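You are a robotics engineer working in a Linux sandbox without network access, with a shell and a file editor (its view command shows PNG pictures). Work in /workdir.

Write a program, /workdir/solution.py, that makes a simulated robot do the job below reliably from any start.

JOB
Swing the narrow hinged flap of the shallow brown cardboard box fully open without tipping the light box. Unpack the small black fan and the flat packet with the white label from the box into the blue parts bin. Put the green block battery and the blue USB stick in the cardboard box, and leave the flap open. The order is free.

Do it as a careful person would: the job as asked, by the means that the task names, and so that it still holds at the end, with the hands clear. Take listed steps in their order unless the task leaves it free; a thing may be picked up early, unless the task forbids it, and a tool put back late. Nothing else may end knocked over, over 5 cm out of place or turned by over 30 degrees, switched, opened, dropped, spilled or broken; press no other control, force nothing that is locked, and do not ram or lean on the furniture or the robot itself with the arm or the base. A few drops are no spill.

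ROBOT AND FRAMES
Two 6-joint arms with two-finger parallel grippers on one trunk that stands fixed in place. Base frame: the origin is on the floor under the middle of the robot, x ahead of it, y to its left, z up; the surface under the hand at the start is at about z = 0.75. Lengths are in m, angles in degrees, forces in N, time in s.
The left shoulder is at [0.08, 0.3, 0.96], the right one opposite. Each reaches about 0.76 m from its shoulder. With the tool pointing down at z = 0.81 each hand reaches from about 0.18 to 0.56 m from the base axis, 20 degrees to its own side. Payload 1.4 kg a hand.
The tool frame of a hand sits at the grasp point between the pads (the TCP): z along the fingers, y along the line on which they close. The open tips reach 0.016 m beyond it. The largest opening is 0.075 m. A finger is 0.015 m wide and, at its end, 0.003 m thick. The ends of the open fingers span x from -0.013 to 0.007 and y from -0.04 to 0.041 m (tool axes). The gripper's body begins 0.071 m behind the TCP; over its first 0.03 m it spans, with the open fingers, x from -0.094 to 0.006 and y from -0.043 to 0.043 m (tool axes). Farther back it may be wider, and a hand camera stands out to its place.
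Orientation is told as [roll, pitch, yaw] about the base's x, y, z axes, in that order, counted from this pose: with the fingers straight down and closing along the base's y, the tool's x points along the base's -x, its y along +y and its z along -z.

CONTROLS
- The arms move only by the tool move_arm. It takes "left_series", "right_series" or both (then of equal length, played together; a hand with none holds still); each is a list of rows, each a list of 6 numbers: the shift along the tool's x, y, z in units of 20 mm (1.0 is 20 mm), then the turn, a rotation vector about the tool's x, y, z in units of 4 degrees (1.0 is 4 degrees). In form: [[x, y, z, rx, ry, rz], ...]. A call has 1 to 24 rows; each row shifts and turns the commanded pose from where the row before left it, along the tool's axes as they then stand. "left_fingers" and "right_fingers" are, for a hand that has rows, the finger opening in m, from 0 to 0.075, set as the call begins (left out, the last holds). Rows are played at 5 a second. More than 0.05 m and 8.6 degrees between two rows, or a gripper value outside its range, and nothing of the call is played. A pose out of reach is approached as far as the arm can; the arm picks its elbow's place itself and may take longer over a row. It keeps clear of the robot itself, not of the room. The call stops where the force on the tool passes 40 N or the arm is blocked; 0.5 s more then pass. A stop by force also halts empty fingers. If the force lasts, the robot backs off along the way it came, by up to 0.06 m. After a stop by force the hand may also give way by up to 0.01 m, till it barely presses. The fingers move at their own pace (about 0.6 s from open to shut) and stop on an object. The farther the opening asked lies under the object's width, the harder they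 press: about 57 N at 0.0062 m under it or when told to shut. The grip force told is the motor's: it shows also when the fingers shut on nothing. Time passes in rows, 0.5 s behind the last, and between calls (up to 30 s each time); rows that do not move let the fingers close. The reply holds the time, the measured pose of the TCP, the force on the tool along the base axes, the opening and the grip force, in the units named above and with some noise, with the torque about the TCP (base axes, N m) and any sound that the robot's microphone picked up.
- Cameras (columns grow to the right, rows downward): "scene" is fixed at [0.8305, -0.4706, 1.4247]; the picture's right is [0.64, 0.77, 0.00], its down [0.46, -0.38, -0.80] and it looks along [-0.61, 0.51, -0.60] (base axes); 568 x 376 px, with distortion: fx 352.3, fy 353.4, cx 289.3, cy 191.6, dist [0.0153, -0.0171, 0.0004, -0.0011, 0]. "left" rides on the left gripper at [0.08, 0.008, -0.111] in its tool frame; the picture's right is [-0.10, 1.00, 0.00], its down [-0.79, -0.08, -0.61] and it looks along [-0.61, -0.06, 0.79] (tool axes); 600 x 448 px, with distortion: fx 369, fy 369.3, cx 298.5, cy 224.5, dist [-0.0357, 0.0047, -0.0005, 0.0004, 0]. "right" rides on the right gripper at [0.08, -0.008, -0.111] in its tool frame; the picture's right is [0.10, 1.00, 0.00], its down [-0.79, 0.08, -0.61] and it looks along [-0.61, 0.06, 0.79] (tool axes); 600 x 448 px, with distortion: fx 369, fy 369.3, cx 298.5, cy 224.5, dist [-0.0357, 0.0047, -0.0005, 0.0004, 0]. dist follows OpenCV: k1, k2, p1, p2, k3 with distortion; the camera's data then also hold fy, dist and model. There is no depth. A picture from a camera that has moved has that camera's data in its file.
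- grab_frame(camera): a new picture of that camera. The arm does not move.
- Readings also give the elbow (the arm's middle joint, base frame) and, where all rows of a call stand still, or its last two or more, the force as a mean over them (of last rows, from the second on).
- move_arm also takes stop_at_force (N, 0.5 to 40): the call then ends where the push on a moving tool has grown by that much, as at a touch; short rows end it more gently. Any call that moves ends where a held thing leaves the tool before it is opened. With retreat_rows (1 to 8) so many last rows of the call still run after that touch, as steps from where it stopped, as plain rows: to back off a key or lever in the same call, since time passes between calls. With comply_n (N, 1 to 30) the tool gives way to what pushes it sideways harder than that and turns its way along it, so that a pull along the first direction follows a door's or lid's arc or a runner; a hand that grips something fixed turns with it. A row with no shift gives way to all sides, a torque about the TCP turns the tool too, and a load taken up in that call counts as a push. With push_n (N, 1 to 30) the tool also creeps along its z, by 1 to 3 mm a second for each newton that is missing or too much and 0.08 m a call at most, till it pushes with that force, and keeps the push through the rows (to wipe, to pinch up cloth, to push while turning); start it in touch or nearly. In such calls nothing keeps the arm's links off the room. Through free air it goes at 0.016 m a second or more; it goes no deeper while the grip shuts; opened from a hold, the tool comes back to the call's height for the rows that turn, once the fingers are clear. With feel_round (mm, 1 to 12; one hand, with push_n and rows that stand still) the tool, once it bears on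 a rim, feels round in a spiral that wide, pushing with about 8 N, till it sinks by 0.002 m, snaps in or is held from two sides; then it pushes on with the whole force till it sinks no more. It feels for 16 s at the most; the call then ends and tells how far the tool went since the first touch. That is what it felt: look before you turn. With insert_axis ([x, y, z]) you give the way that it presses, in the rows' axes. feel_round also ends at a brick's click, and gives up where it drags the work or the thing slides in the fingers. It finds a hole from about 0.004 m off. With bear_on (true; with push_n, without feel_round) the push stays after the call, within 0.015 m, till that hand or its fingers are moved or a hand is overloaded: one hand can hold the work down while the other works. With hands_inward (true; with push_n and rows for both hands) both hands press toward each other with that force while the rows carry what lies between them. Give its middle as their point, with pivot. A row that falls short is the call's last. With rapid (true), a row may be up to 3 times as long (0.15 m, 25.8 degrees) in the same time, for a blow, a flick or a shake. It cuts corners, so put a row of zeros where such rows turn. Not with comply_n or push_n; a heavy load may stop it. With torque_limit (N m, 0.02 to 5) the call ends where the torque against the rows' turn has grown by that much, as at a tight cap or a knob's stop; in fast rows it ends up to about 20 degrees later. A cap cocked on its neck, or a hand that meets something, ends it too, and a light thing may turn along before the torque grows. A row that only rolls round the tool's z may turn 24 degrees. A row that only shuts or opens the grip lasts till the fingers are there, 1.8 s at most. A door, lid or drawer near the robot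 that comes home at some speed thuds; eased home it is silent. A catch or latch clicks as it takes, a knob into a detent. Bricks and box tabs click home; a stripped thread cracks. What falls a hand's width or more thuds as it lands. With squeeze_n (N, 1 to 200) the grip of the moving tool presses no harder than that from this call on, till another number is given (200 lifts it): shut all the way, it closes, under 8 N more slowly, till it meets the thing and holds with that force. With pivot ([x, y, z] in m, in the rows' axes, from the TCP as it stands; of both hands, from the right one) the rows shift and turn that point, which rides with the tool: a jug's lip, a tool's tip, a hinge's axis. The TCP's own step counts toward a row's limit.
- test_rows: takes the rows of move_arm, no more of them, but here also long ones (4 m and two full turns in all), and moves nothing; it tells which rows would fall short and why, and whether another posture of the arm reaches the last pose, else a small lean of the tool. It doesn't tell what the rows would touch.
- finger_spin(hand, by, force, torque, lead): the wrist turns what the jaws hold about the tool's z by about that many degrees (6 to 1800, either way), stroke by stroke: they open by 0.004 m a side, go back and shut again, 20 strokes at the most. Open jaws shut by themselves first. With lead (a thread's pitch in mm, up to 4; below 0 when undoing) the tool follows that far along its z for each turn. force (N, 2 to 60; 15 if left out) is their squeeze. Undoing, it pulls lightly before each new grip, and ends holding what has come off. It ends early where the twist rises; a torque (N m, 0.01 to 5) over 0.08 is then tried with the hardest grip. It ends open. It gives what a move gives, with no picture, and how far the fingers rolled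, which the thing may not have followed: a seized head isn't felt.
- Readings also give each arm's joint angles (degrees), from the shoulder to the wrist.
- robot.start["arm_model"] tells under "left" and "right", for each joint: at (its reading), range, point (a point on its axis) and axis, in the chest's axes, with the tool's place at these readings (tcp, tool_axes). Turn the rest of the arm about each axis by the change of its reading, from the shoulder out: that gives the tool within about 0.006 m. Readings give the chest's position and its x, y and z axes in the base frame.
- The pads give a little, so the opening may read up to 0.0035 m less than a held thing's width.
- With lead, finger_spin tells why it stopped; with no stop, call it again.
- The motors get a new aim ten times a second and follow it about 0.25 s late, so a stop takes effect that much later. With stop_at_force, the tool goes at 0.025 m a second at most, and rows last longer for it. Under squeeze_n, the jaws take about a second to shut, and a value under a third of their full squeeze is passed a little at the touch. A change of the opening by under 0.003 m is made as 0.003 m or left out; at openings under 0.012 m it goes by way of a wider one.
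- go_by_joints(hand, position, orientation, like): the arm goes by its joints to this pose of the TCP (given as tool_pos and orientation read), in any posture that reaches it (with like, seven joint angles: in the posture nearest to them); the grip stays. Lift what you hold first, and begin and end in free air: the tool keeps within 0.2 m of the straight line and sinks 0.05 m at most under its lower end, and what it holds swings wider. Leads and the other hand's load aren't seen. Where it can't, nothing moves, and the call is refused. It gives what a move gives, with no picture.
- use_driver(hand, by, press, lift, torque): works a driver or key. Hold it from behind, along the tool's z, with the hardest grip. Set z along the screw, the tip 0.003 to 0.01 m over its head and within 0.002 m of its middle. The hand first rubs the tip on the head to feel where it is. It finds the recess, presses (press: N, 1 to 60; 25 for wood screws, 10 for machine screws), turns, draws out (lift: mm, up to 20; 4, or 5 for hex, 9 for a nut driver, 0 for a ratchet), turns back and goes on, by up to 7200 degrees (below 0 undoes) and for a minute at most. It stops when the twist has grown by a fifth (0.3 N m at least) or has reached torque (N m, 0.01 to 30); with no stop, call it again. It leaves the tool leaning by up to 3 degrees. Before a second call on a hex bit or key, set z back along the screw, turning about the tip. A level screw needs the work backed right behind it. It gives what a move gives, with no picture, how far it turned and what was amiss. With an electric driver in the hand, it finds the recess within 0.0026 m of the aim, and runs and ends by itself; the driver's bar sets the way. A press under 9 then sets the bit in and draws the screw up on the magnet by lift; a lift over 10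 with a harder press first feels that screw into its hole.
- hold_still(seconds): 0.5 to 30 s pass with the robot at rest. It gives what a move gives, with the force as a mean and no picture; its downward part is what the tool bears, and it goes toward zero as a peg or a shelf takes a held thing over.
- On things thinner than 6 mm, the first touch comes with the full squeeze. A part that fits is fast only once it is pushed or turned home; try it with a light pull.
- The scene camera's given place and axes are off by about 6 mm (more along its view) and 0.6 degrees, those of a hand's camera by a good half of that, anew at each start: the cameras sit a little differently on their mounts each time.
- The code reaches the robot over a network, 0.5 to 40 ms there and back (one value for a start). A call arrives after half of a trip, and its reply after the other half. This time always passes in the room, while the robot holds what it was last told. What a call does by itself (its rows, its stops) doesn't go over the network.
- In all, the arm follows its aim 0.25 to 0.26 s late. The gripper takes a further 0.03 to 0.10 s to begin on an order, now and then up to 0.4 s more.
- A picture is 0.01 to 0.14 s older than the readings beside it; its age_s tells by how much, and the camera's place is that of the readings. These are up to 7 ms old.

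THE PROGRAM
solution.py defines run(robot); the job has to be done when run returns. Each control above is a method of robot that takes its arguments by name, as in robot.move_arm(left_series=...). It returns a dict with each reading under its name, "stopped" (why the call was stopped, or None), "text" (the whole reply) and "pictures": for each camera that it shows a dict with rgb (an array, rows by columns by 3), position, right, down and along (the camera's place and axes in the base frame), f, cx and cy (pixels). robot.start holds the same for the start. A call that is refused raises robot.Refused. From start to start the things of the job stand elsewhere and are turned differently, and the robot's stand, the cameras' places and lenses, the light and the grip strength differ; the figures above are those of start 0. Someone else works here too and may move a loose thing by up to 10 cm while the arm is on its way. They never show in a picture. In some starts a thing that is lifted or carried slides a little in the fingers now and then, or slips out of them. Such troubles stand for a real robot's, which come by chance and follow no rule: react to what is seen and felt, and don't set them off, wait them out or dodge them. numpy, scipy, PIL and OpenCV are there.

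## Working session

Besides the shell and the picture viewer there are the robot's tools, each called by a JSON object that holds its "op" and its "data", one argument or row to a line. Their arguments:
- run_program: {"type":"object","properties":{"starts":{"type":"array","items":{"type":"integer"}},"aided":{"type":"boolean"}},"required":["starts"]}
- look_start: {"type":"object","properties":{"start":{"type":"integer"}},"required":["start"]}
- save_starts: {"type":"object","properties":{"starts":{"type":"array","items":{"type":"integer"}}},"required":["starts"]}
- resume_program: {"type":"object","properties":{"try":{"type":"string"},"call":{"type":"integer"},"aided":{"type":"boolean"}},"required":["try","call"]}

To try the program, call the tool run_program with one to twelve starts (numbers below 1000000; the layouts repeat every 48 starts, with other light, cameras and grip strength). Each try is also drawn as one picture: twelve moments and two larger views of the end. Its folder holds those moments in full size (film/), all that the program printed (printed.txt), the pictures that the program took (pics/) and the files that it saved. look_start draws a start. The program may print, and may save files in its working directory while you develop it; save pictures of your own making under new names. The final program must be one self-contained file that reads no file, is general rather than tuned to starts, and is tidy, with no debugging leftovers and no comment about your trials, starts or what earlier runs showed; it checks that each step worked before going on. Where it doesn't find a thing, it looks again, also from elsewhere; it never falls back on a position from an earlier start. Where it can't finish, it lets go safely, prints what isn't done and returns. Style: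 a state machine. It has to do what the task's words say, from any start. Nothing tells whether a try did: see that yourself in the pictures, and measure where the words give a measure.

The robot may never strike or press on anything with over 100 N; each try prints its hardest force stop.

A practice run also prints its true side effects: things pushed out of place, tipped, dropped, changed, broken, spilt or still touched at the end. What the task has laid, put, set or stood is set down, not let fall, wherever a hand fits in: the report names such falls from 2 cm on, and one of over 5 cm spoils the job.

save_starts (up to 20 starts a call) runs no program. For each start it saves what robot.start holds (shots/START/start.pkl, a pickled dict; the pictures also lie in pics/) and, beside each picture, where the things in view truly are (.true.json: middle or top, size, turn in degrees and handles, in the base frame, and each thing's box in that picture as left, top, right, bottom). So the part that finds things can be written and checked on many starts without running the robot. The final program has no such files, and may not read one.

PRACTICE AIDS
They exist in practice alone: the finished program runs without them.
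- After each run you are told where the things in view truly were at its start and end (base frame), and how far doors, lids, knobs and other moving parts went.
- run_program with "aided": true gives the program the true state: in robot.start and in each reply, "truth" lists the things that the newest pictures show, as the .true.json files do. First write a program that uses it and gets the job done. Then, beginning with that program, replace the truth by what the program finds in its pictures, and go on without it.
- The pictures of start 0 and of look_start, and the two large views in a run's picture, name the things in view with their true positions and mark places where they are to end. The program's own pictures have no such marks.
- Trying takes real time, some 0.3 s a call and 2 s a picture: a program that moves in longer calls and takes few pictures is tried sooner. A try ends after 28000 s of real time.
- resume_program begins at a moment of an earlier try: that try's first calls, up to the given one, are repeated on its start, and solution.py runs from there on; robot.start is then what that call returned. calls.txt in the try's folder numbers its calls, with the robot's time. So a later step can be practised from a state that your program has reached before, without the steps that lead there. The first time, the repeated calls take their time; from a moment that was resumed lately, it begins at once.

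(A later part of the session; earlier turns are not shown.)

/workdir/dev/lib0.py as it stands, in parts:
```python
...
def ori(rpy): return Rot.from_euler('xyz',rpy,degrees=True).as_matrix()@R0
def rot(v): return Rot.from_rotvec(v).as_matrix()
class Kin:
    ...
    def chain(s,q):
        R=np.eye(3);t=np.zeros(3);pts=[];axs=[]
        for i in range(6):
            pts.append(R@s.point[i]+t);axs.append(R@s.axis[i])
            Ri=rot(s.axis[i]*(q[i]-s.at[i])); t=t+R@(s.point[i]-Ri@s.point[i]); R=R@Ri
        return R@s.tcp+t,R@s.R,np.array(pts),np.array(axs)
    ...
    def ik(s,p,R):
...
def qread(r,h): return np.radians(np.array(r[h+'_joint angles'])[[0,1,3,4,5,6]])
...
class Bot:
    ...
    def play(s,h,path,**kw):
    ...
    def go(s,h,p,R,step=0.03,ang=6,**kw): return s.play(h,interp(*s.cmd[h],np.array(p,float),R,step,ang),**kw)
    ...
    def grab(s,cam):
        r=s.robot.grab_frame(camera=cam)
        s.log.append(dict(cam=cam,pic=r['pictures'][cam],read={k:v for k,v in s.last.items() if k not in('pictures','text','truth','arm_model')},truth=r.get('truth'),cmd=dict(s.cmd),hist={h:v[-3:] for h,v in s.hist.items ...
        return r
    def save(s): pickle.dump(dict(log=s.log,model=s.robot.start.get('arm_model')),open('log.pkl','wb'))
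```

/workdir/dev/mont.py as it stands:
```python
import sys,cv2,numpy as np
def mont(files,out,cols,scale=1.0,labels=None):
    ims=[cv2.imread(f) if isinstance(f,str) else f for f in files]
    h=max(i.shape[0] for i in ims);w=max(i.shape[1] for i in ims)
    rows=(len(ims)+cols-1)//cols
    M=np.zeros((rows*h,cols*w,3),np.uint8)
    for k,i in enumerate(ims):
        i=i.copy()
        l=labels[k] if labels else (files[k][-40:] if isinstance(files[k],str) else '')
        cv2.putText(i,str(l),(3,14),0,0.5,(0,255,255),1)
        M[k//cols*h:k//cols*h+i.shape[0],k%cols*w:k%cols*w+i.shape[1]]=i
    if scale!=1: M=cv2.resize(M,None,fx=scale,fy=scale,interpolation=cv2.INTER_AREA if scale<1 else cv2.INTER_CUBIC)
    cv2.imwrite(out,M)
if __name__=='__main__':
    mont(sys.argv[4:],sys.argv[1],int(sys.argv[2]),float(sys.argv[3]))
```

{"op": "run_program", "data": {
  "starts": [1,12],
  "aided": true
}}

```text
start 1: the program ran to its end; ended at 127 s after 108 calls; force stops 0; side effects: none; picture: runs/006_start1/film.png
truly, at the start (base frame, m): mailer flap middle [0.48, -0.233, 0.784], turned to 190.0 degrees (shut 190.0, open 0.0); spare case fan middle [0.456, -0.217, 0.766], turned -88.0 degrees; blue parts bin middle [0.354, 0.259, 0.812], turned -104.0 degrees; screw packet middle [0.465, -0.155, 0.76], turned 0.0 degrees; block battery middle [0.394, 0.018, 0.774], turned 56.0 degrees; open mailer box top [0.465, -0.175, 0.754], turned -90.0 degrees; usb stick middle [0.45, 0.006, 0.754], turned 86.0 degrees; open desktop computer middle [0.407, -0.448, 0.919], turned -161.0 degrees; usb plug middle [0.494, -0.333, 0.754], turned -155.0 degrees; cross screwdriver middle [0.535, 0.245, 0.765], turned -86.0 degrees; open mailer box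 middle [0.465, -0.175, 0.765], turned -88.0 degrees; usb lead middle [0.58, -0.188, 0.768]; hard drive middle [0.592, 0.405, 0.76], turned -89.0 degrees; grey network lead middle [0.618, -0.246, 0.755]; keyboard and mouse receiver middle [0.581, -0.411, 1.039], turned -161.0 degrees; grey network lead middle [0.641, -0.258, 0.756]
truly, at the end (base frame, m): mailer flap middle [0.48, -0.233, 0.784], turned to 190.0 degrees (shut 190.0, open 0.0); spare case fan middle [0.456, -0.217, 0.766], turned -88.0 degrees; blue parts bin middle [0.354, 0.259, 0.812], turned -104.0 degrees; screw packet middle [0.465, -0.155, 0.76], turned 0.0 degrees; block battery middle [0.394, 0.018, 0.774], turned 56.0 degrees; open mailer box top [0.465, -0.175, 0.754], turned -90.0 degrees; usb stick middle [0.45, 0.006, 0.754], turned 86.0 degrees; open desktop computer middle [0.407, -0.448, 0.919], turned -161.0 degrees; memory module middle [0.54, 0.031, 0.752], turned 2.0 degrees; open mailer box middle [0.465, -0.175, 0.765], turned -88.0 degrees; usb plug middle [0.494, -0.333, 0.754], turned -155.0 degrees; keyboard and mouse receiver middle [0.581, -0.411, 1.039], turned -161.0 degrees; far usb plug middle [0.662, -0.019, 0.754], turned 60.0 degrees; cross screwdriver middle [0.535, 0.245, 0.765], turned -86.0 degrees; hard drive middle [0.67, 0.09, 0.76], turned -90.0 degrees; usb lead middle [0.58, -0.188, 0.768]
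truly, parts that move: mailer flap turns from 190 (shut) to 0 (open) degrees: 190 at the start, 190 to 190 on the way, 190 at the end; dock erase button slides from 0 (shut) to 2 (open) mm: -0 at the start, -0 to -0 on the way, -0 at the end; dock clone button slides from 0 (shut) to 2 (open) mm: -0 at the start, -0 to -0 on the way, -0 at the end; dock test button slides from 0 (shut) to 2 (open) mm: -0 at the start, -0 to -0 on the way, -0 at the end

start 12: the program ran to its end; ended at 126 s after 108 calls; force stops 0; side effects: none; picture: runs/006_start12/film.png
truly, at the start (base frame, m): mailer flap middle [0.53, -0.233, 0.784], turned to 190.0 degrees (shut 190.0, open 0.0); spare case fan middle [0.506, -0.217, 0.766], turned -88.0 degrees; blue parts bin middle [0.453, 0.223, 0.812], turned 173.0 degrees; screw packet middle [0.515, -0.155, 0.76], turned 0.0 degrees; block battery middle [0.424, 0.02, 0.774], turned -115.0 degrees; open mailer box top [0.515, -0.175, 0.754], turned -90.0 degrees; usb stick middle [0.515, -0.02, 0.754], turned 78.0 degrees; open desktop computer middle [0.457, -0.448, 0.919], turned -161.0 degrees; usb plug middle [0.544, -0.333, 0.754], turned -155.0 degrees; open mailer box middle [0.515, -0.175, 0.765], turned -88.0 degrees; memory module middle [0.418, -0.482, 1.001], turned -161.0 degrees; usb lead middle [0.63, -0.188, 0.768]; keyboard and mouse receiver middle [0.631, -0.411, 1.039], turned -161.0 degrees; grey network lead middle [0.668, -0.246, 0.755]; cross screwdriver middle [0.585, 0.245, 0.765], turned -86.0 degrees; grey network lead middle [0.691, -0.258, 0.756]
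truly, at the end (base frame, m): mailer flap middle [0.53, -0.233, 0.784], turned to 190.0 degrees (shut 190.0, open 0.0); spare case fan middle [0.506, -0.217, 0.766], turned -88.0 degrees; blue parts bin middle [0.453, 0.223, 0.812], turned 173.0 degrees; screw packet middle [0.515, -0.155, 0.76], turned 0.0 degrees; block battery middle [0.424, 0.02, 0.774], turned -115.0 degrees; open mailer box top [0.515, -0.175, 0.754], turned -90.0 degrees; usb stick middle [0.515, -0.02, 0.754], turned 78.0 degrees; hard drive middle [0.32, -0.458, 1.009], turned -161.0 degrees; memory module middle [0.418, -0.482, 1.001], turned -161.0 degrees; open desktop computer middle [0.457, -0.448, 0.919], turned -161.0 degrees; memory module middle [0.59, 0.031, 0.752], turned 2.0 degrees; open mailer box middle [0.515, -0.175, 0.765], turned -88.0 degrees; usb plug middle [0.544, -0.333, 0.754], turned -155.0 degrees; cross screwdriver middle [0.585, 0.245, 0.765], turned -86.0 degrees; usb lead middle [0.63, -0.188, 0.768]; far usb plug middle [0.712, -0.019, 0.754], turned 60.0 degrees
truly, parts that move: mailer flap turns from 190 (shut) to 0 (open) degrees: 190 at the start, 190 to 190 on the way, 190 at the end; dock clone button slides from 0 (shut) to 2 (open) mm: -0 at the start, -0 to -0 on the way, -0 at the end; dock erase button slides from 0 (shut) to 2 (open) mm: -0 at the start, -0 to -0 on the way, -0 at the end; dock test button slides from 0 (shut) to 2 (open) mm: -0 at the start, -0 to -0 on the way, -0 at the end
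```

```bash
cd /workdir; cat runs/006_start1/printed.txt | head; f=($(ls runs/006_start12/pics/*_{right,left}.png | sort)); python3 dev/mont.py v/m5.png 5 0.6 ${f[@]:2:10} ${f[@]:30:10}
```

```text
(no output)
```

View /workdir/v/m5.png

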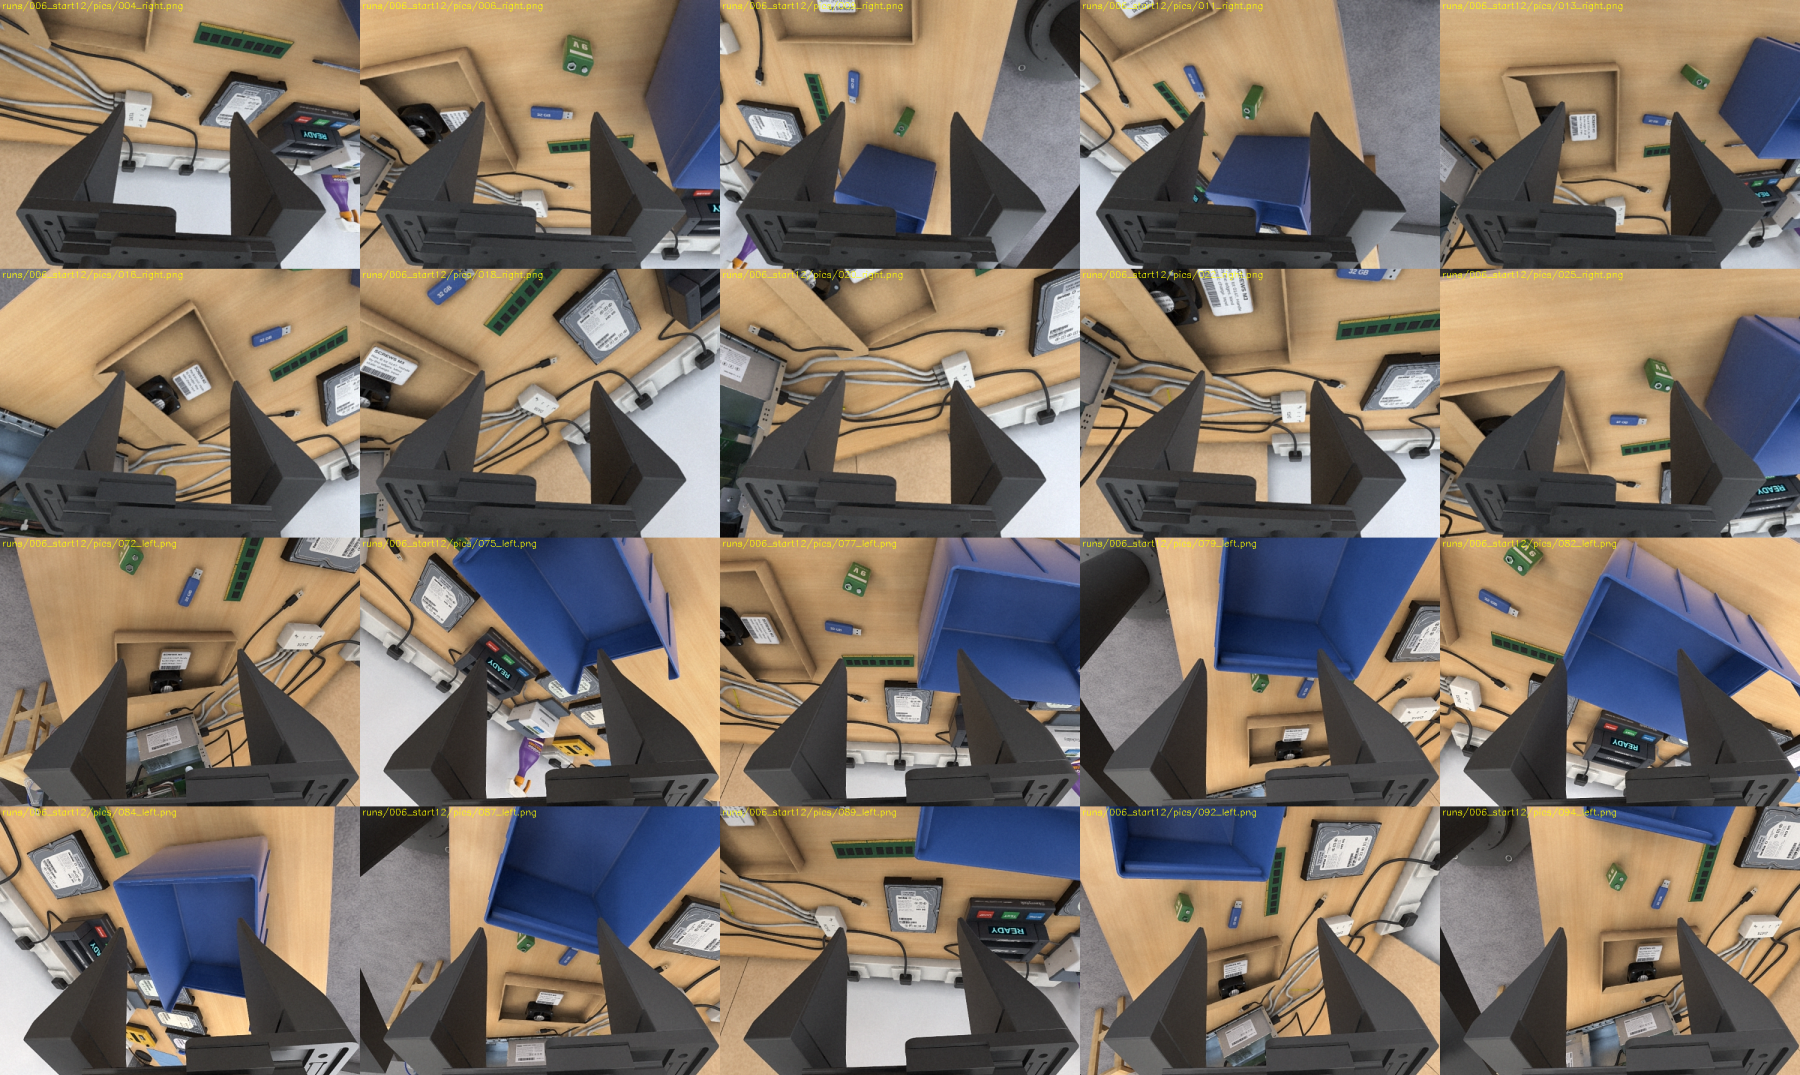

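```bash
cd /workdir; cat > dev/sfm.py <<'E'
import sys,pickle,cv2,numpy as np,time
sys.path.insert(0,'/workdir/dev')
from lib0 import *
import scipy.sparse as sp, scipy.sparse.linalg as spl
def campose(c): return np.array(c['position'],float),Rot.from_matrix(np.array([c['right'],c['down'],c['along']]).T).as_matrix()
def project(c,P,pos,R):
    q=(P-pos)@R; z=np.maximum(q[...,2],1e-6)
    x=q[...,0]/z;y=q[...,1]/z;r2=np.minimum(x*x+y*y,2);k1,k2,p1,p2,k3=c['dist']
    f=1+k1*r2+k2*r2*r2+k3*r2**3
    return np.stack([c['f']*(x*f+2*p1*x*y+p2*(r2+2*x*x))+c['cx'],c['fy']*(y*f+p1*(r2+2*y*y)+2*p2*x*y)+c['cy']],-1)
def gmask(ims):
    S=np.array([i.astype(np.float32) for i in ims]); d=np.percentile(S.max(3),85,axis=0)
    m=(d<110).astype(np.uint8); m[:150]=0
    m=cv2.morphologyEx(m,cv2.MORPH_OPEN,np.ones((3,3)))
    m=np.maximum.accumulate(m[:,:],axis=0)*(np.arange(448)[:,None]>400)|m
    return cv2.dilate(m,np.ones((13,13)))==0
sift=cv2.SIFT_create(contrastThreshold=0.015,edgeThreshold=8)
def feats(c,mask):
    pos,R=campose(c); res=max(0.0006,(pos[2]-0.75)/c['f']*0.9)
    xs=np.arange(0.15,0.95,res);ys=np.arange(-0.5,0.6,res)
    X,Y=np.meshgrid(xs,ys);P=np.dstack([X,Y,X*0+0.76]).astype(np.float32)
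    uv=project(c,P,pos,R).astype(np.float32)
    g=cv2.cvtColor(c['rgb'],cv2.COLOR_RGB2GRAY)
    w=cv2.remap(g,uv[...,0],uv[...,1],cv2.INTER_CUBIC,borderMode=cv2.BORDER_REPLICATE)
    mm=mask.astype(np.uint8).copy();mm[:4]=0;mm[-4:]=0;mm[:,:4]=0;mm[:,-4:]=0
    m=cv2.remap(mm,uv[...,0],uv[...,1],cv2.INTER_NEAREST)*(np.linalg.norm(P-pos,axis=2)<2.2*(pos[2]-0.75))
    x0,y0,ww,hh=cv2.boundingRect(m.astype(np.uint8))
    kp,de=sift.detectAndCompute(w[y0:y0+hh,x0:x0+ww],m[y0:y0+hh,x0:x0+ww].astype(np.uint8))
    if de is None: return None
    pt=np.array([k.pt for k in kp])+[x0,y0]-0.25;P=np.c_[xs[0]+pt[:,0]*res,ys[0]+pt[:,1]*res,np.full(len(pt),0.76)]
    q=(P-pos)@R
    de=np.sqrt(de/de.sum(1,keepdims=True))
    return dict(P=P,n=q[:,:2]/q[:,2:],de=de,ang=np.array([k.angle for k in kp]),size=np.array([k.size for k in kp])*res)
def match(a,b):
    D=2-2*a['de']@b['de'].T
    bad=np.linalg.norm(a['P'][:,None,:2]-b['P'][None,:,:2],axis=2)>0.09
    D[bad]=4
    j=D.argmin(1);i=np.arange(len(j));d1=D[i,j];rev=D.argmin(0);D[i,j]=4;d2=D.min(1)
    ok=(d1<0.6*d2)&(d1<0.25)&(rev[j]==i)&(np.abs((a['ang']-b['ang'][j]+180)%360-180)<25)&(np.abs(np.log(a['size']/b['size'][j]))<0.4)
    i,j=i[ok],j[ok]
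    if len(i)<8: return []
    H,inl=cv2.findHomography(a['P'][i,:2],b['P'][j,:2],cv2.RANSAC,0.006)
    if H is None or inl.sum()<8: return []
    return list(zip(i[inl[:,0]>0],j[inl[:,0]>0]))
def skew(v):
    S=np.zeros(v.shape[:-1]+(3,3));S[...,0,1]=-v[...,2];S[...,0,2]=v[...,1];S[...,1,0]=v[...,2];S[...,1,2]=-v[...,0];S[...,2,0]=-v[...,1];S[...,2,1]=v[...,0];return S
def ba(pos0,R0s,ci,pi,obs,P,iters=25):
    pos=pos0.copy();Rs=R0s.copy();nc=len(pos);npt=len(P)
    for it in range(iters):
        d=P[pi]-pos[ci];q=np.einsum('nij,ni->nj',Rs[ci],d);r=(q[:,:2]/q[:,2:]-obs)*370
        e=np.linalg.norm(r,axis=1);s=max(0.7,20*0.7**it);w=1/np.sqrt(1+(e/s)**2)
        Jq=np.zeros((len(q),2,3));Jq[:,0,0]=Jq[:,1,1]=1/q[:,2];Jq[:,:,2]=-q[:,:2]/q[:,2:]**2;Jq*=370*w[:,None,None]
        JP=Jq@Rs[ci].transpose(0,2,1);Jc=np.concatenate([-JP,JP@skew(d)],2)
        rows=np.arange(2*len(q)).reshape(-1,2,1)
        A=sp.csr_matrix((Jc.ravel(),(np.broadcast_to(rows,Jc.shape).ravel(),np.broadcast_to((ci*6)[:,None,None]+np.arange(6),Jc.shape).ravel())),shape=(2*len(q),nc*6))
        B=sp.csr_matrix((JP.ravel(),(np.broadcast_to(rows,JP.shape).ravel(),np.broadcast_to((pi*3)[:,None,None]+np.arange(3),JP.shape).ravel())),shape=(2*len(q),npt*3))
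        rr=(r*w[:,None]).ravel()
        V=np.zeros((npt,3,3));np.add.at(V,pi,JP.transpose(0,2,1)@JP);V+=np.eye(3)*1e3
        Vi=sp.bsr_matrix((np.linalg.inv(V),np.arange(npt),np.arange(npt+1)));W=A.T@B
        pr=np.c_[pos-pos0,Rot.from_matrix(Rs@R0s.transpose(0,2,1)).as_rotvec()].ravel();wp=np.tile([1/0.015**2]*3+[1/0.06**2]*3,nc)
        S=(A.T@A-W@Vi@W.T).toarray()+np.diag(wp);gb=B.T@rr
        dc=-np.linalg.solve(S,A.T@rr-W@(Vi@gb)+wp*pr);dp=-Vi@(gb+W.T@dc)
        dc=dc.reshape(-1,6);pos+=dc[:,:3];Rs=Rot.from_rotvec(dc[:,3:]).as_matrix()@Rs;P=P+dp.reshape(-1,3)
    return pos,Rs,P,e,S
if __name__=='__main__':
    run=sys.argv[1];L=[l for l in pickle.load(open(run+'/log.pkl','rb'))['log'] if l['cam']!='scene']
    masks={h:gmask([l['pic']['rgb'] for l in L if l['cam']==h]) for h in set(l['cam'] for l in L)}
    t=time.time();F=[feats(l['pic'],masks[l['cam']]) for l in L];print('feat',time.time()-t,[len(f['P']) for f in F])
    par={}
    def find(x):
        while par.setdefault(x,x)!=x: par[x]=par[par[x]];x=par[x]
        return x
    for a in range(len(L)):
        for b in range(a):
            for i,j in match(F[a],F[b]): par[find((a,i))]=find((b,j))
    tr={}
    for x in list(par): tr.setdefault(find(x),[]).append(x)
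    tr=[t for t in tr.values() if len(set(a for a,_ in t))>=max(2,0.8*len(t))]
    ci=np.array([a for t in tr for a,_ in t]);pi=np.array([k for k,t in enumerate(tr) for _ in t]);obs=np.array([F[a]['n'][i] for t in tr for a,i in t])
    P=np.array([np.mean([F[a]['P'][i] for a,i in t],0) for t in tr])
    pos0=np.array([campose(l['pic'])[0] for l in L]);R0s=np.array([campose(l['pic'])[1] for l in L])
    pos,Rs,P,e,S=ba(pos0,R0s,ci,pi,obs,P)
    print(len(tr),'tracks',np.median(e),np.mean(e<1.5),np.bincount(ci[e<1.5]))
    pickle.dump(dict(pos=pos,Rs=Rs,P=P,e=e,ci=ci,pi=pi,obs=obs,S=S),open(run+'/sfm.pkl','wb'))
E
time python3 dev/sfm.py runs/006_start12; python3 dev/sfm.py runs/006_start1
```

```text
feat 38.550538063049316 [1385, 831, 2172, 2260, 930, 1364, 1679, 1419, 1313, 576, 1093, 1470, 657, 830, 1024, 1849, 1403, 1323, 704, 744, 1235, 1716, 1256, 2000, 1988, 1737, 2877, 2015, 2637, 2007, 1858, 2516, 1586, 2448, 3436, 1988, 2406, 2966, 1864, 2058, 1964, 2277, 2807, 2924, 2416, 1987, 2022, 1749, 1666, 2120, 1929, 1915]
7606 tracks 0.3086828719784005 0.8818621608357288 [ 352  270  496  241  225  420  571  293  418  169  250  439  158  218
  308  239  292  468  217  274  332  533  238  513  442  402  796  573
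  656  604  494  835  428  543 1001  594  704  900  591  660  595  612
  601  948  655  587  535  482  441  515  546  482]
feat 34.035736322402954 [1034, 913, 1106, 801, 946, 961, 1086, 777, 728, 558, 680, 1060, 516, 619, 797, 803, 1070, 1091, 688, 587, 884, 1118, 788, 1122, 958, 915, 898, 1060, 1095, 1015, 1074, 888, 735, 984, 1144, 1126, 1127, 1316, 968, 1048, 1218, 1232, 852, 1084, 1490, 1175, 1163, 913, 823, 970, 1209, 1041]
4198 tracks 0.2984563367712726 0.8707260213143873 [321 313 281 131 296 277 399 190 233 150 180 324 162 167 188 122 311 370
 195 215 303 387 256 224 224 187 201 384 353 402 363 281 237 317 368 471
 371 386 376 393 475 440 251 257 542 427 367 319 291 262 388 359]
real	4m47.930s
user	6m10.336s
sys	0m45.760s
```

```bash
cd /workdir; cat > dev/fitkin.py <<'E'
import sys,pickle,numpy as np
sys.path.insert(0,'/workdir/dev')
from lib0 import *
from sfm import campose
from scipy.optimize import least_squares
np.set_printoptions(precision=2,suppress=True,linewidth=170)
def load(run):
    D=pickle.load(open(run+'/log.pkl','rb'));L=[l for l in D['log'] if l['cam']!='scene'];S=pickle.load(open(run+'/sfm.pkl','rb'))
    K={h:Kin(D['model'][h],np.array([0,0,.96])) for h in('left','right')}
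    out=[]
    for i,l in enumerate(L):
        h=l['cam'];p,R=np.array(l['read'][h+'_tool_pos']),ori(l['read'][h+'_orientation']);cp,cR=campose(l['pic'])
        q=qread(l['read'],h);_,_,pts,axs=K[h].chain(q)
        qc=K[h].ik(*l['cmd'][h])
        m=[0,0,1.2,1.0,0.4,0.8];com=[None,None,(pts[1]+pts[2])/2,(pts[2]+pts[3])/2,pts[4],p+R@[-0.044,0,-0.1]]
        tau=np.array([sum(np.cross(com[k]-pts[j],[0,0,-9.81*m[k]])@axs[j] for k in range(max(2,j+1 if j<5 else 5),6)) for j in range(6)])
        out.append(dict(h=h,p=p,R=R,cp=cp,cR=cR,q=q,pts=pts,axs=axs,tp=S['pos'][i],tR=S['Rs'][i],dq=q-l['hist'][h][-2],lag=qc-q,tau=tau))
    return out,S
def apply(o,dq,mount):
    p,R=o['cp']+o['R']@mount[:3],rot(o['R']@mount[3:])@o['cR'];t=o['p']
    for j in range(5,-1,-1):
        Rj=rot(o['axs'][j]*dq[j]);p=o['pts'][j]+Rj@(p-o['pts'][j]);t=o['pts'][j]+Rj@(t-o['pts'][j]);R=Rj@R
    return p,R,t
if __name__=='__main__':
  for run in sys.argv[1:]:
    O,S=load(run)
    for terms in (['c'],['c','tau'],['c','tau','sgn'],['c','tau','sgn','stau']):
        def feat(o): return np.array([{'c':np.ones(6),'tau':o['tau'],'sgn':np.sign(o['dq']),'stau':np.tanh(o['tau']/0.03)}[t] for t in terms])
        n=6*len(terms)+6
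        def res(x,full=False):
            G=rot(x[:3]);r=[];T=[]
            for o in O:
                a=x[7:7+n] if o['h']=='right' else x[7+n:]
                p,R,t=apply(o,(a[6:].reshape(-1,6)*feat(o)).sum(0),a[:6])
                tp=(1+x[6])*G@(o['tp']-[.5,0,.9])+[.5,0,.9]+x[3:6]
                r.append(np.r_[(tp-p)*1000,np.degrees(Rot.from_matrix(G@o['tR']@R.T).as_rotvec())*4]);T.append(t-o['p'])
            if full: return np.array(r),np.array(T)
            pr=np.r_[np.tile(np.r_[[1/.003]*3,[1/.006]*3,[1/.05]*(n-6)],2)]
            return np.r_[np.ravel(r),x[7:]*pr]
        x=least_squares(res,np.zeros(7+2*n),loss='soft_l1',f_scale=2,max_nfev=15).x
        r,T=res(x,True);print(run,terms,'rms mm',r[:,:3].std(0),'deg',r[:,3:].std(0)/4,'gauge',np.degrees(x[:3]),x[3:7]*1000)
        for h,a in(('right',x[7:7+n]),('left',x[7+n:])):
            k=[o['h']==h for o in O]
            print('  ',h,'mount',a[:3]*1000,np.degrees(a[3:6]),'tcp err',T[k].mean(0)*1000,T[k].std(0)*1000)
            for t,v in zip(terms,a[6:].reshape(-1,6)): print('      ',t,np.degrees(v))
        P=(1+x[6])*(S['P']-[.5,0,.9])@rot(x[:3]).T+[.5,0,.9]+x[3:6];cnt=np.bincount(S['pi'][S['e']<1],minlength=len(P))
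        hh,bb=np.histogram(P[cnt>=5,2],np.arange(0.735,0.79,0.002));print('   z hist',hh)
E
export OMP_NUM_THREADS=1; time python3 dev/fitkin.py runs/006_start12 runs/006_start1
```

```text
runs/006_start12 ['c'] rms mm [3.15 5.69 3.37] deg [0.37 0.44 0.18] gauge [-0.37 -3.76 -0.24] [ 26.61 -55.5  -49.75 544.6 ]
   right mount [10.83  3.4   1.67] [-0.59  0.09 -0.7 ] tcp err [ 6.65 -5.58 13.52] [1.64 2.58 1.07]
       c [-1.23 -0.65 -2.    1.54 -0.5  -0.81]
   left mount [6.75 4.42 6.75] [0.27 0.14 1.31] tcp err [ 7.49 -3.41 11.67] [1.75 1.81 1.71]
       c [-0.07 -0.8  -1.26 -0.87 -0.76 -2.33]
   z hist [  0   0   0   0   0   0   0   0   1  14  67  24  27  36  35  19  22 112  44 284  34   8  17  79  44   2   1]
runs/006_start12 ['c', 'tau'] rms mm [4.05 3.65 4.91] deg [0.45 0.54 0.18] gauge [-0.43 -3.68  0.75] [ 15.81 -53.04 -18.57 450.8 ]
   right mount [-6.15 -3.41 -7.7 ] [-0.34 -0.11 -0.41] tcp err [-4.89  7.37 22.67] [3.19 1.42 4.51]
       c [ 0.95  1.09 -1.27  2.86 -0.52  0.07]
       tau [ 0.   -0.26 -0.41  1.76 -0.08 -0.  ]
   left mount [-4.94  0.57 -1.97] [ 0.33 -0.01  0.48] tcp err [ -0.9  -13.5   19.89] [3.53 1.06 1.67]
       c [ 1.8  -1.61 -0.23  0.59 -0.17 -0.39]
       tau [-0.    0.01 -0.42  1.11 -0.19 -0.  ]
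   z hist [0 0 0 0 0 0 0 0 0 0 0 0 0 0 0 0 0 0 0 0 0 0 0 0 0 0 0]
runs/006_start12 ['c', 'tau', 'sgn'] rms mm [ 7.62 10.42  5.04] deg [0.58 0.61 0.35] gauge [-0.34 -3.57  0.97] [ 11.12 -52.78 -12.12 421.83]
   right mount [-23.02  -2.41 -16.53] [-0.37 -0.16  0.2 ] tcp err [-5.93 17.51 15.65] [6.03 2.6  2.8 ]
       c [ 2.06  1.45 -1.39  2.34 -0.57  0.66]
       tau [-0.   -0.17 -0.43  1.24  0.11  0.  ]
       sgn [-0.05 -0.9  -1.33 -0.06  0.15  0.05]
   left mount [-4.33  0.2  -5.92] [ 0.29 -0.14 -0.  ] tcp err [ -1.88 -16.44  18.62] [4.02 2.1  2.33]
       c [ 2.28 -0.45 -0.37  0.67  0.05  0.15]
       tau [-0.   -0.11 -0.4   1.05  0.04 -0.  ]
       sgn [-0.16  0.08 -0.3  -0.09 -0.06  0.02]
   z hist [0 0 0 0 0 0 0 0 0 0 0 0 0 0 0 0 0 0 0 0 0 0 0 0 0 0 0]
runs/006_start12 ['c', 'tau', 'sgn', 'stau'] rms mm [7.73 9.86 5.08] deg [0.48 0.54 0.38] gauge [-0.21 -3.49  0.54] [  6.38 -38.44 -14.29 390.71]
   right mount [ 9.12  3.67 -4.08] [-0.44 -0.03 -0.26] tcp err [-4.32  8.32 27.33] [5.28 3.31 3.89]
       c [ 1.    0.36 -1.04  2.08 -0.63  0.2 ]
       tau [-0.   -0.21 -0.5   1.17 -0.03  0.  ]
       sgn [-0.33 -0.53 -0.81 -0.03 -0.03 -0.1 ]
       stau [ 0.    0.36 -1.04  2.23 -0.05  0.02]
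   left mount [-8.08  1.68  3.77] [ 0.3  -0.08  0.64] tcp err [-4.85 -9.7  21.78] [2.8  4.52 2.44]
       c [ 1.49 -0.75 -0.29  0.45 -0.09 -0.65]
       tau [ 0.   -0.14 -0.11  0.87  0.04 -0.  ]
       sgn [-0.54  0.13 -0.28 -0.09 -0.07 -0.  ]
       stau [-0.   -0.75 -0.29  0.49  0.1  -0.05]
   z hist [0 0 0 0 0 0 0 0 0 0 0 0 0 0 0 0 0 0 0 0 0 0 0 0 0 0 0]
runs/006_start1 ['c'] rms mm [0.79 0.86 0.71] deg [0.15 0.17 0.16] gauge [ 0.7   1.16 -2.21] [-9.46  7.91 -6.3   3.31]
   right mount [0.72 0.4  0.87] [ 0.1  -0.07  0.02] tcp err [-3.06  6.48 -4.17] [1.09 1.63 0.49]
       c [ 1.11  0.3   0.47 -0.67  0.8   2.09]
   left mount [-1.77 -0.36 -0.76] [-0.12 -0.05  0.07] tcp err [-4.3  10.57 -5.38] [3.53 1.43 1.36]
       c [-1.17  0.41  0.48  1.27 -0.79 -5.7 ]
   z hist [  0   0   0   0   2  23  42  30  21  11  30   8  15 115 219  82   4   3  27  37  18   4   1   3   5   6   7]
runs/006_start1 ['c', 'tau'] rms mm [0.77 0.86 0.7 ] deg [0.14 0.13 0.16] gauge [ 0.67  1.25 -2.21] [-9.94  7.84 -6.94  2.87]
   right mount [0.59 0.37 1.61] [ 0.1  -0.07  0.02] tcp err [-3.68  6.48 -4.02] [1.1  1.65 0.73]
       c [ 1.15 -0.04  0.65 -0.7   0.8   2.13]
       tau [-0.    0.03 -0.03  0.35  0.43 -0.01]
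   left mount [-1.81 -0.41  0.27] [-0.07 -0.05  0.07] tcp err [-4.79 10.54 -5.13] [3.71 1.49 1.4 ]
       c [-1.15  0.23  0.89  1.1  -0.77 -5.68]
       tau [ 0.    0.02 -0.09  0.75  1.29  0.07]
   z hist [  0   0   0   0  10  32  29  31  21  14  25   9  22 139 256  12   3  16  23  32  15   3   1   3   6   7  10]
runs/006_start1 ['c', 'tau', 'sgn'] rms mm [0.65 0.66 0.62] deg [0.11 0.14 0.09] gauge [ 0.68  1.25 -2.24] [-9.5   8.1  -6.78 -1.33]
   right mount [0.14 0.47 1.11] [ 0.12 -0.09  0.02] tcp err [-2.86  7.04 -4.85] [0.99 1.83 0.77]
       c [ 1.15  0.31 -0.22 -0.72  0.76  2.16]
       tau [ 0.    0.02  0.11  0.35 -0.29 -0.02]
       sgn [-0.13 -0.05 -0.01  0.02 -0.09 -0.05]
   left mount [-2.19 -0.34 -0.24] [-0.07 -0.06  0.07] tcp err [-3.9  10.02 -6.15] [3.76 1.67 1.41]
       c [-1.13  0.41  1.3   0.97 -0.76 -5.68]
       tau [-0.    0.03 -0.21  0.83  1.23  0.05]
       sgn [-0.14 -0.05  0.01  0.02 -0.03 -0.05]
   z hist [  0   0   0   0   1  23  43  29  17  16  29   9  16  95 258  62   4   5  29  34  16   5   1   3   5   6  11]
runs/006_start1 ['c', 'tau', 'sgn', 'stau'] rms mm [0.66 0.66 0.62] deg [0.11 0.14 0.09] gauge [ 0.68  1.26 -2.23] [-9.49  8.11 -6.97 -1.21]
   right mount [0.15 0.49 1.11] [ 0.1  -0.09  0.02] tcp err [-2.86  7.   -5.03] [0.98 1.85 0.81]
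       c [ 1.15  0.15 -0.14 -0.32  0.76  2.15]
       tau [-0.    0.02  0.12  0.34 -1.79 -0.01]
       sgn [-0.13 -0.05 -0.    0.02 -0.08 -0.05]
       stau [ 0.    0.15 -0.14 -0.41  0.16 -0.36]
   left mount [-2.17 -0.33 -0.19] [-0.07 -0.06  0.07] tcp err [-3.92 10.05 -6.26] [3.77 1.67 1.4 ]
       c [-1.13  0.21  0.71  0.16 -0.76 -5.67]
       tau [ 0.    0.03 -0.24  0.83  0.63  0.03]
       sgn [-0.14 -0.05  0.01  0.02 -0.03 -0.05]
       stau [0.   0.21 0.71 0.8  0.05 1.02]
   z hist [  0   0   0   0   5  22  40  32  18  12  30   9  17 119 255  40   4   8  27  33  16   4   1   3   6   6  10]
real	0m49.959s
user	0m49.736s
sys	0m0.164s
```

```bash
cd /workdir; cat > solution.py <<'E'
import sys; sys.path.insert(0,'/workdir/dev')
from lib0 import *
def run(robot):
    b=Bot(robot)
    RX=lambda a: rot(np.radians([a,0,0]))
    b.go('left',[0.36,0.3,0.97],ori([0,0,0]))
    b.go('left',[0.38,0.22,0.97],ori([0,0,-90]))
    b.go('left',[0.38,0.17,0.93],RX(-48)@ori([0,0,-90]))
    b.go('right',[0.38,-0.14,0.90],ori([0,0,0]))
    for yaw in(0,-45,-80,45,90,135):
        b.go('right',[0.38,-0.12,0.90],ori([0,0,yaw]));b.grab('left')
        if yaw in (0,90):
            b.go('right',[0.38,-0.12,0.90],ori([0,0,yaw]),right_fingers=0.0);b.play('right',[b.cmd['right']]*3);b.grab('left');b.grab('right')
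            b.go('right',[0.38,-0.12,0.90],ori([0,0,yaw]),right_fingers=0.075)
    b.go('right',[0.38,-0.05,0.90],ori([0,0,90]))
    b.go('right',[0.38,-0.0,0.95],RX(60)@ori([0,0,90]));b.grab('left');b.grab('scene')
    b.save()
E
```

```text
(no output)
```

{"op": "run_program", "data": {
  "starts": [43],
  "aided": true
}}

```text
start 43: the program ran to its end; ended at 35 s after 30 calls; force stops 0; side effects: none; picture: runs/007_start43/film.png
truly, at the start (base frame, m): mailer flap middle [0.53, -0.183, 0.784], turned to 190.0 degrees (shut 190.0, open 0.0); spare case fan middle [0.506, -0.167, 0.766], turned -88.0 degrees; blue parts bin middle [0.421, 0.382, 0.812], turned 4.0 degrees; screw packet middle [0.515, -0.105, 0.76], turned 0.0 degrees; block battery middle [0.393, 0.076, 0.774], turned -51.0 degrees; open mailer box top [0.515, -0.125, 0.754], turned -90.0 degrees; usb stick middle [0.513, 0.075, 0.754], turned 27.0 degrees; disc tray middle [0.304, -0.411, 0.844], slid to 0.0 (shut 0.0, open 0.09); hard drive middle [0.32, -0.408, 1.009], turned -161.0 degrees; open desktop computer middle [0.457, -0.398, 0.919], turned -161.0 degrees; cross screwdriver middle [0.585, 0.295, 0.765], turned -86.0 degrees; ctrl key middle [0.369, -0.521, 0.767], slid to -0.0 (shut 0.0, open 0.003); usb plug middle [0.544, -0.283, 0.754], turned -155.0 degrees; open mailer box middle [0.515, -0.125, 0.765], turned -88.0 degrees; hard drive middle [0.642, 0.455, 0.76], turned -89.0 degrees; memory module middle [0.59, 0.081, 0.752], turned 2.0 degrees
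truly, at the end (base frame, m): mailer flap middle [0.53, -0.183, 0.784], turned to 190.0 degrees (shut 190.0, open 0.0); spare case fan middle [0.506, -0.167, 0.766], turned -88.0 degrees; blue parts bin middle [0.421, 0.382, 0.812], turned 4.0 degrees; screw packet middle [0.515, -0.105, 0.76], turned 0.0 degrees; block battery middle [0.393, 0.076, 0.774], turned -51.0 degrees; open mailer box top [0.515, -0.125, 0.754], turned -90.0 degrees; usb stick middle [0.513, 0.075, 0.754], turned 27.0 degrees; open mailer box middle [0.515, -0.125, 0.765], turned -88.0 degrees; memory module middle [0.59, 0.081, 0.752], turned 2.0 degrees; cross screwdriver middle [0.585, 0.295, 0.765], turned -86.0 degrees; usb lead middle [0.63, -0.138, 0.768]; dock erase button middle [0.709, 0.275, 0.777], slid to -0.0 (shut 0.0, open 0.002); usb plug middle [0.544, -0.283, 0.754], turned -155.0 degrees; hard drive middle [0.72, 0.14, 0.76], turned -90.0 degrees; far usb plug middle [0.712, 0.031, 0.754], turned 60.0 degrees; dock test button middle [0.709, 0.32, 0.777], slid to -0.0 (shut 0.0, open 0.002)
truly, parts that move: mailer flap turns from 190 (shut) to 0 (open) degrees: 190 at the start, 190 to 190 on the way, 190 at the end; disc tray slides from 0 (shut) to 90 (open) mm: 0 at the start, 0 to 0 on the way, 0 at the end; ctrl key slides from 0 (shut) to 3 (open) mm: -0 at the start, -0 to -0 on the way, -0 at the end; dock erase button slides from 0 (shut) to 2 (open) mm: -0 at the start, -0 to -0 on the way, -0 at the end; dock test button slides from 0 (shut) to 2 (open) mm: -0 at the start, -0 to -0 on the way, -0 at the end
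```

```bash
cd /workdir; cat runs/007_start43/printed.txt; cat > dev/gview.py <<'E'
import sys,pickle,cv2,numpy as np
sys.path.insert(0,'/workdir/dev')
from lib0 import *
from sfm import campose,project
from mont import mont
L=[l for l in pickle.load(open('runs/007_start43/log.pkl','rb'))['log'] if l['cam']=='left']
ims=[];lab=[]
for l in L:
    c=l['pic'];p,R=np.array(l['read']['right_tool_pos']),ori(l['read']['right_orientation']);yaw=round(l['read']['right_orientation'][2]/5)*5
    # ortho view on vertical plane through roll axis
    o=p+R@[-0.044,0,0] if abs(yaw)!=90 else p+R@[-0.03,0,0]
    res=0.0006
    U,V=np.meshgrid(np.arange(-0.15,0.15,res),np.arange(0.25,-0.05,-res))
    P=o+U[...,None]*[1,0,0]+V[...,None]*[0,0,1]
    uv=project(c,P,*campose(c)).astype(np.float32)
    w=cv2.remap(c['rgb'][...,::-1],uv[...,0],uv[...,1],cv2.INTER_CUBIC);w=(255*(w/255.)**0.6).astype(np.uint8)
    for k in range(-14,15,2): cv2.line(w,(int((k/100+.15)/res),490),(int((k/100+.15)/res),500),(0,0,255) if k else (255,0,0),1)
    for k in range(-4,25,2): cv2.line(w,(0,int((.25-k/100)/res)),(10,int((.25-k/100)/res)),(0,0,255) if k else (255,0,0),1)
    ims.append(w);lab.append(str(l['read']['right_orientation']))
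mont(ims,'v/g.png',3,1,lab)
E
python3 dev/gview.py
```

```text
(no output)
```

View /workdir/v/g.png

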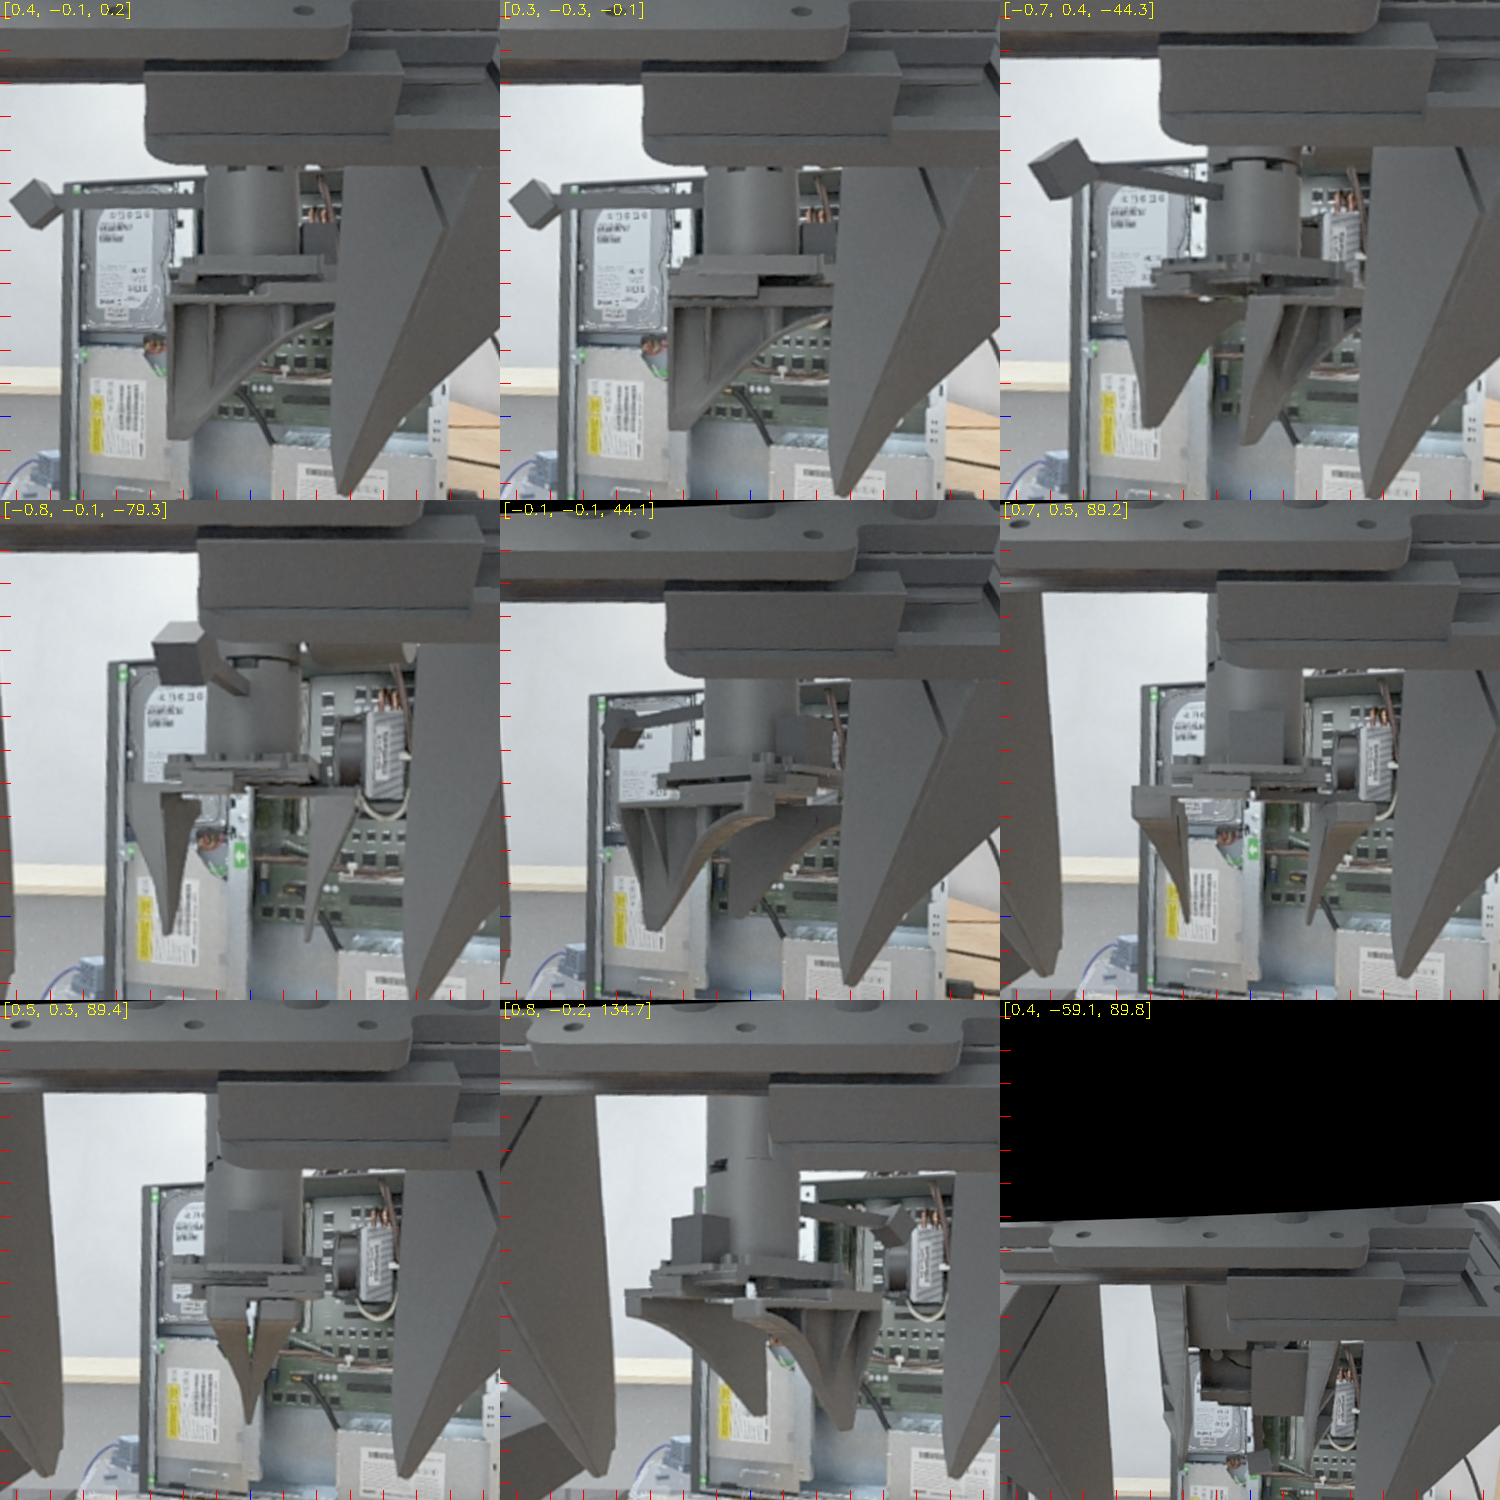

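```bash
cd /workdir; cat > dev/tips.py <<'E'
import sys,pickle,cv2,numpy as np,glob,os
sys.path.insert(0,'/workdir/dev')
from lib0 import *
from sfm import campose,project
from mont import mont
np.set_printoptions(precision=2,suppress=True,linewidth=170)
ims=[];lab=[];M={'left':[],'right':[]}
for d in sorted(glob.glob('shots/*'),key=lambda d:int(d[6:])):
    st=pickle.load(open(d+'/start.pkl','rb'))
    for h in('left','right'):
        c=st['pictures'][h];p,R=np.array(st[h+'_tool_pos']),ori(st[h+'_orientation']);cp,cR=campose(c)
        M[h].append(np.r_[R.T@(cp-p)*1000,np.degrees(Rot.from_matrix(R.T@cR).as_rotvec()),c['f'],c['cx'],c['cy']])
        if len(ims)<48:
          for s in(-1,1):
            u=project(c,p+R@[0.005,s*0.039,0.016],cp,cR)
            w=cv2.warpAffine(c['rgb'][...,::-1],np.array([[5,0,100-5*u[0]],[0,5,70-5*u[1]]]),(200,200),flags=cv2.INTER_CUBIC)
            cv2.drawMarker(w,(100,70),(0,0,255));ims.append(w);lab.append(d[6:]+h)
mont(ims,'v/t.png',8,1,lab)
for h in M: print(h,np.mean(M[h],0),np.std(M[h],0),np.min(M[h],0)[6],np.max(M[h],0)[6])
E
python3 dev/tips.py
```

```text
left [  80.45    7.86 -111.3   -28.44  -31.37   91.77  369.    298.5   224.5 ] [0.76 0.72 0.18 0.07 0.06 0.06 0.   0.   0.  ] 369.0 369.0
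right [  80.36   -7.91 -111.35  -30.57  -27.73   81.11  369.    298.5   224.5 ] [0.43 0.37 0.15 0.06 0.06 0.05 0.   0.   0.  ] 369.0 369.0
```

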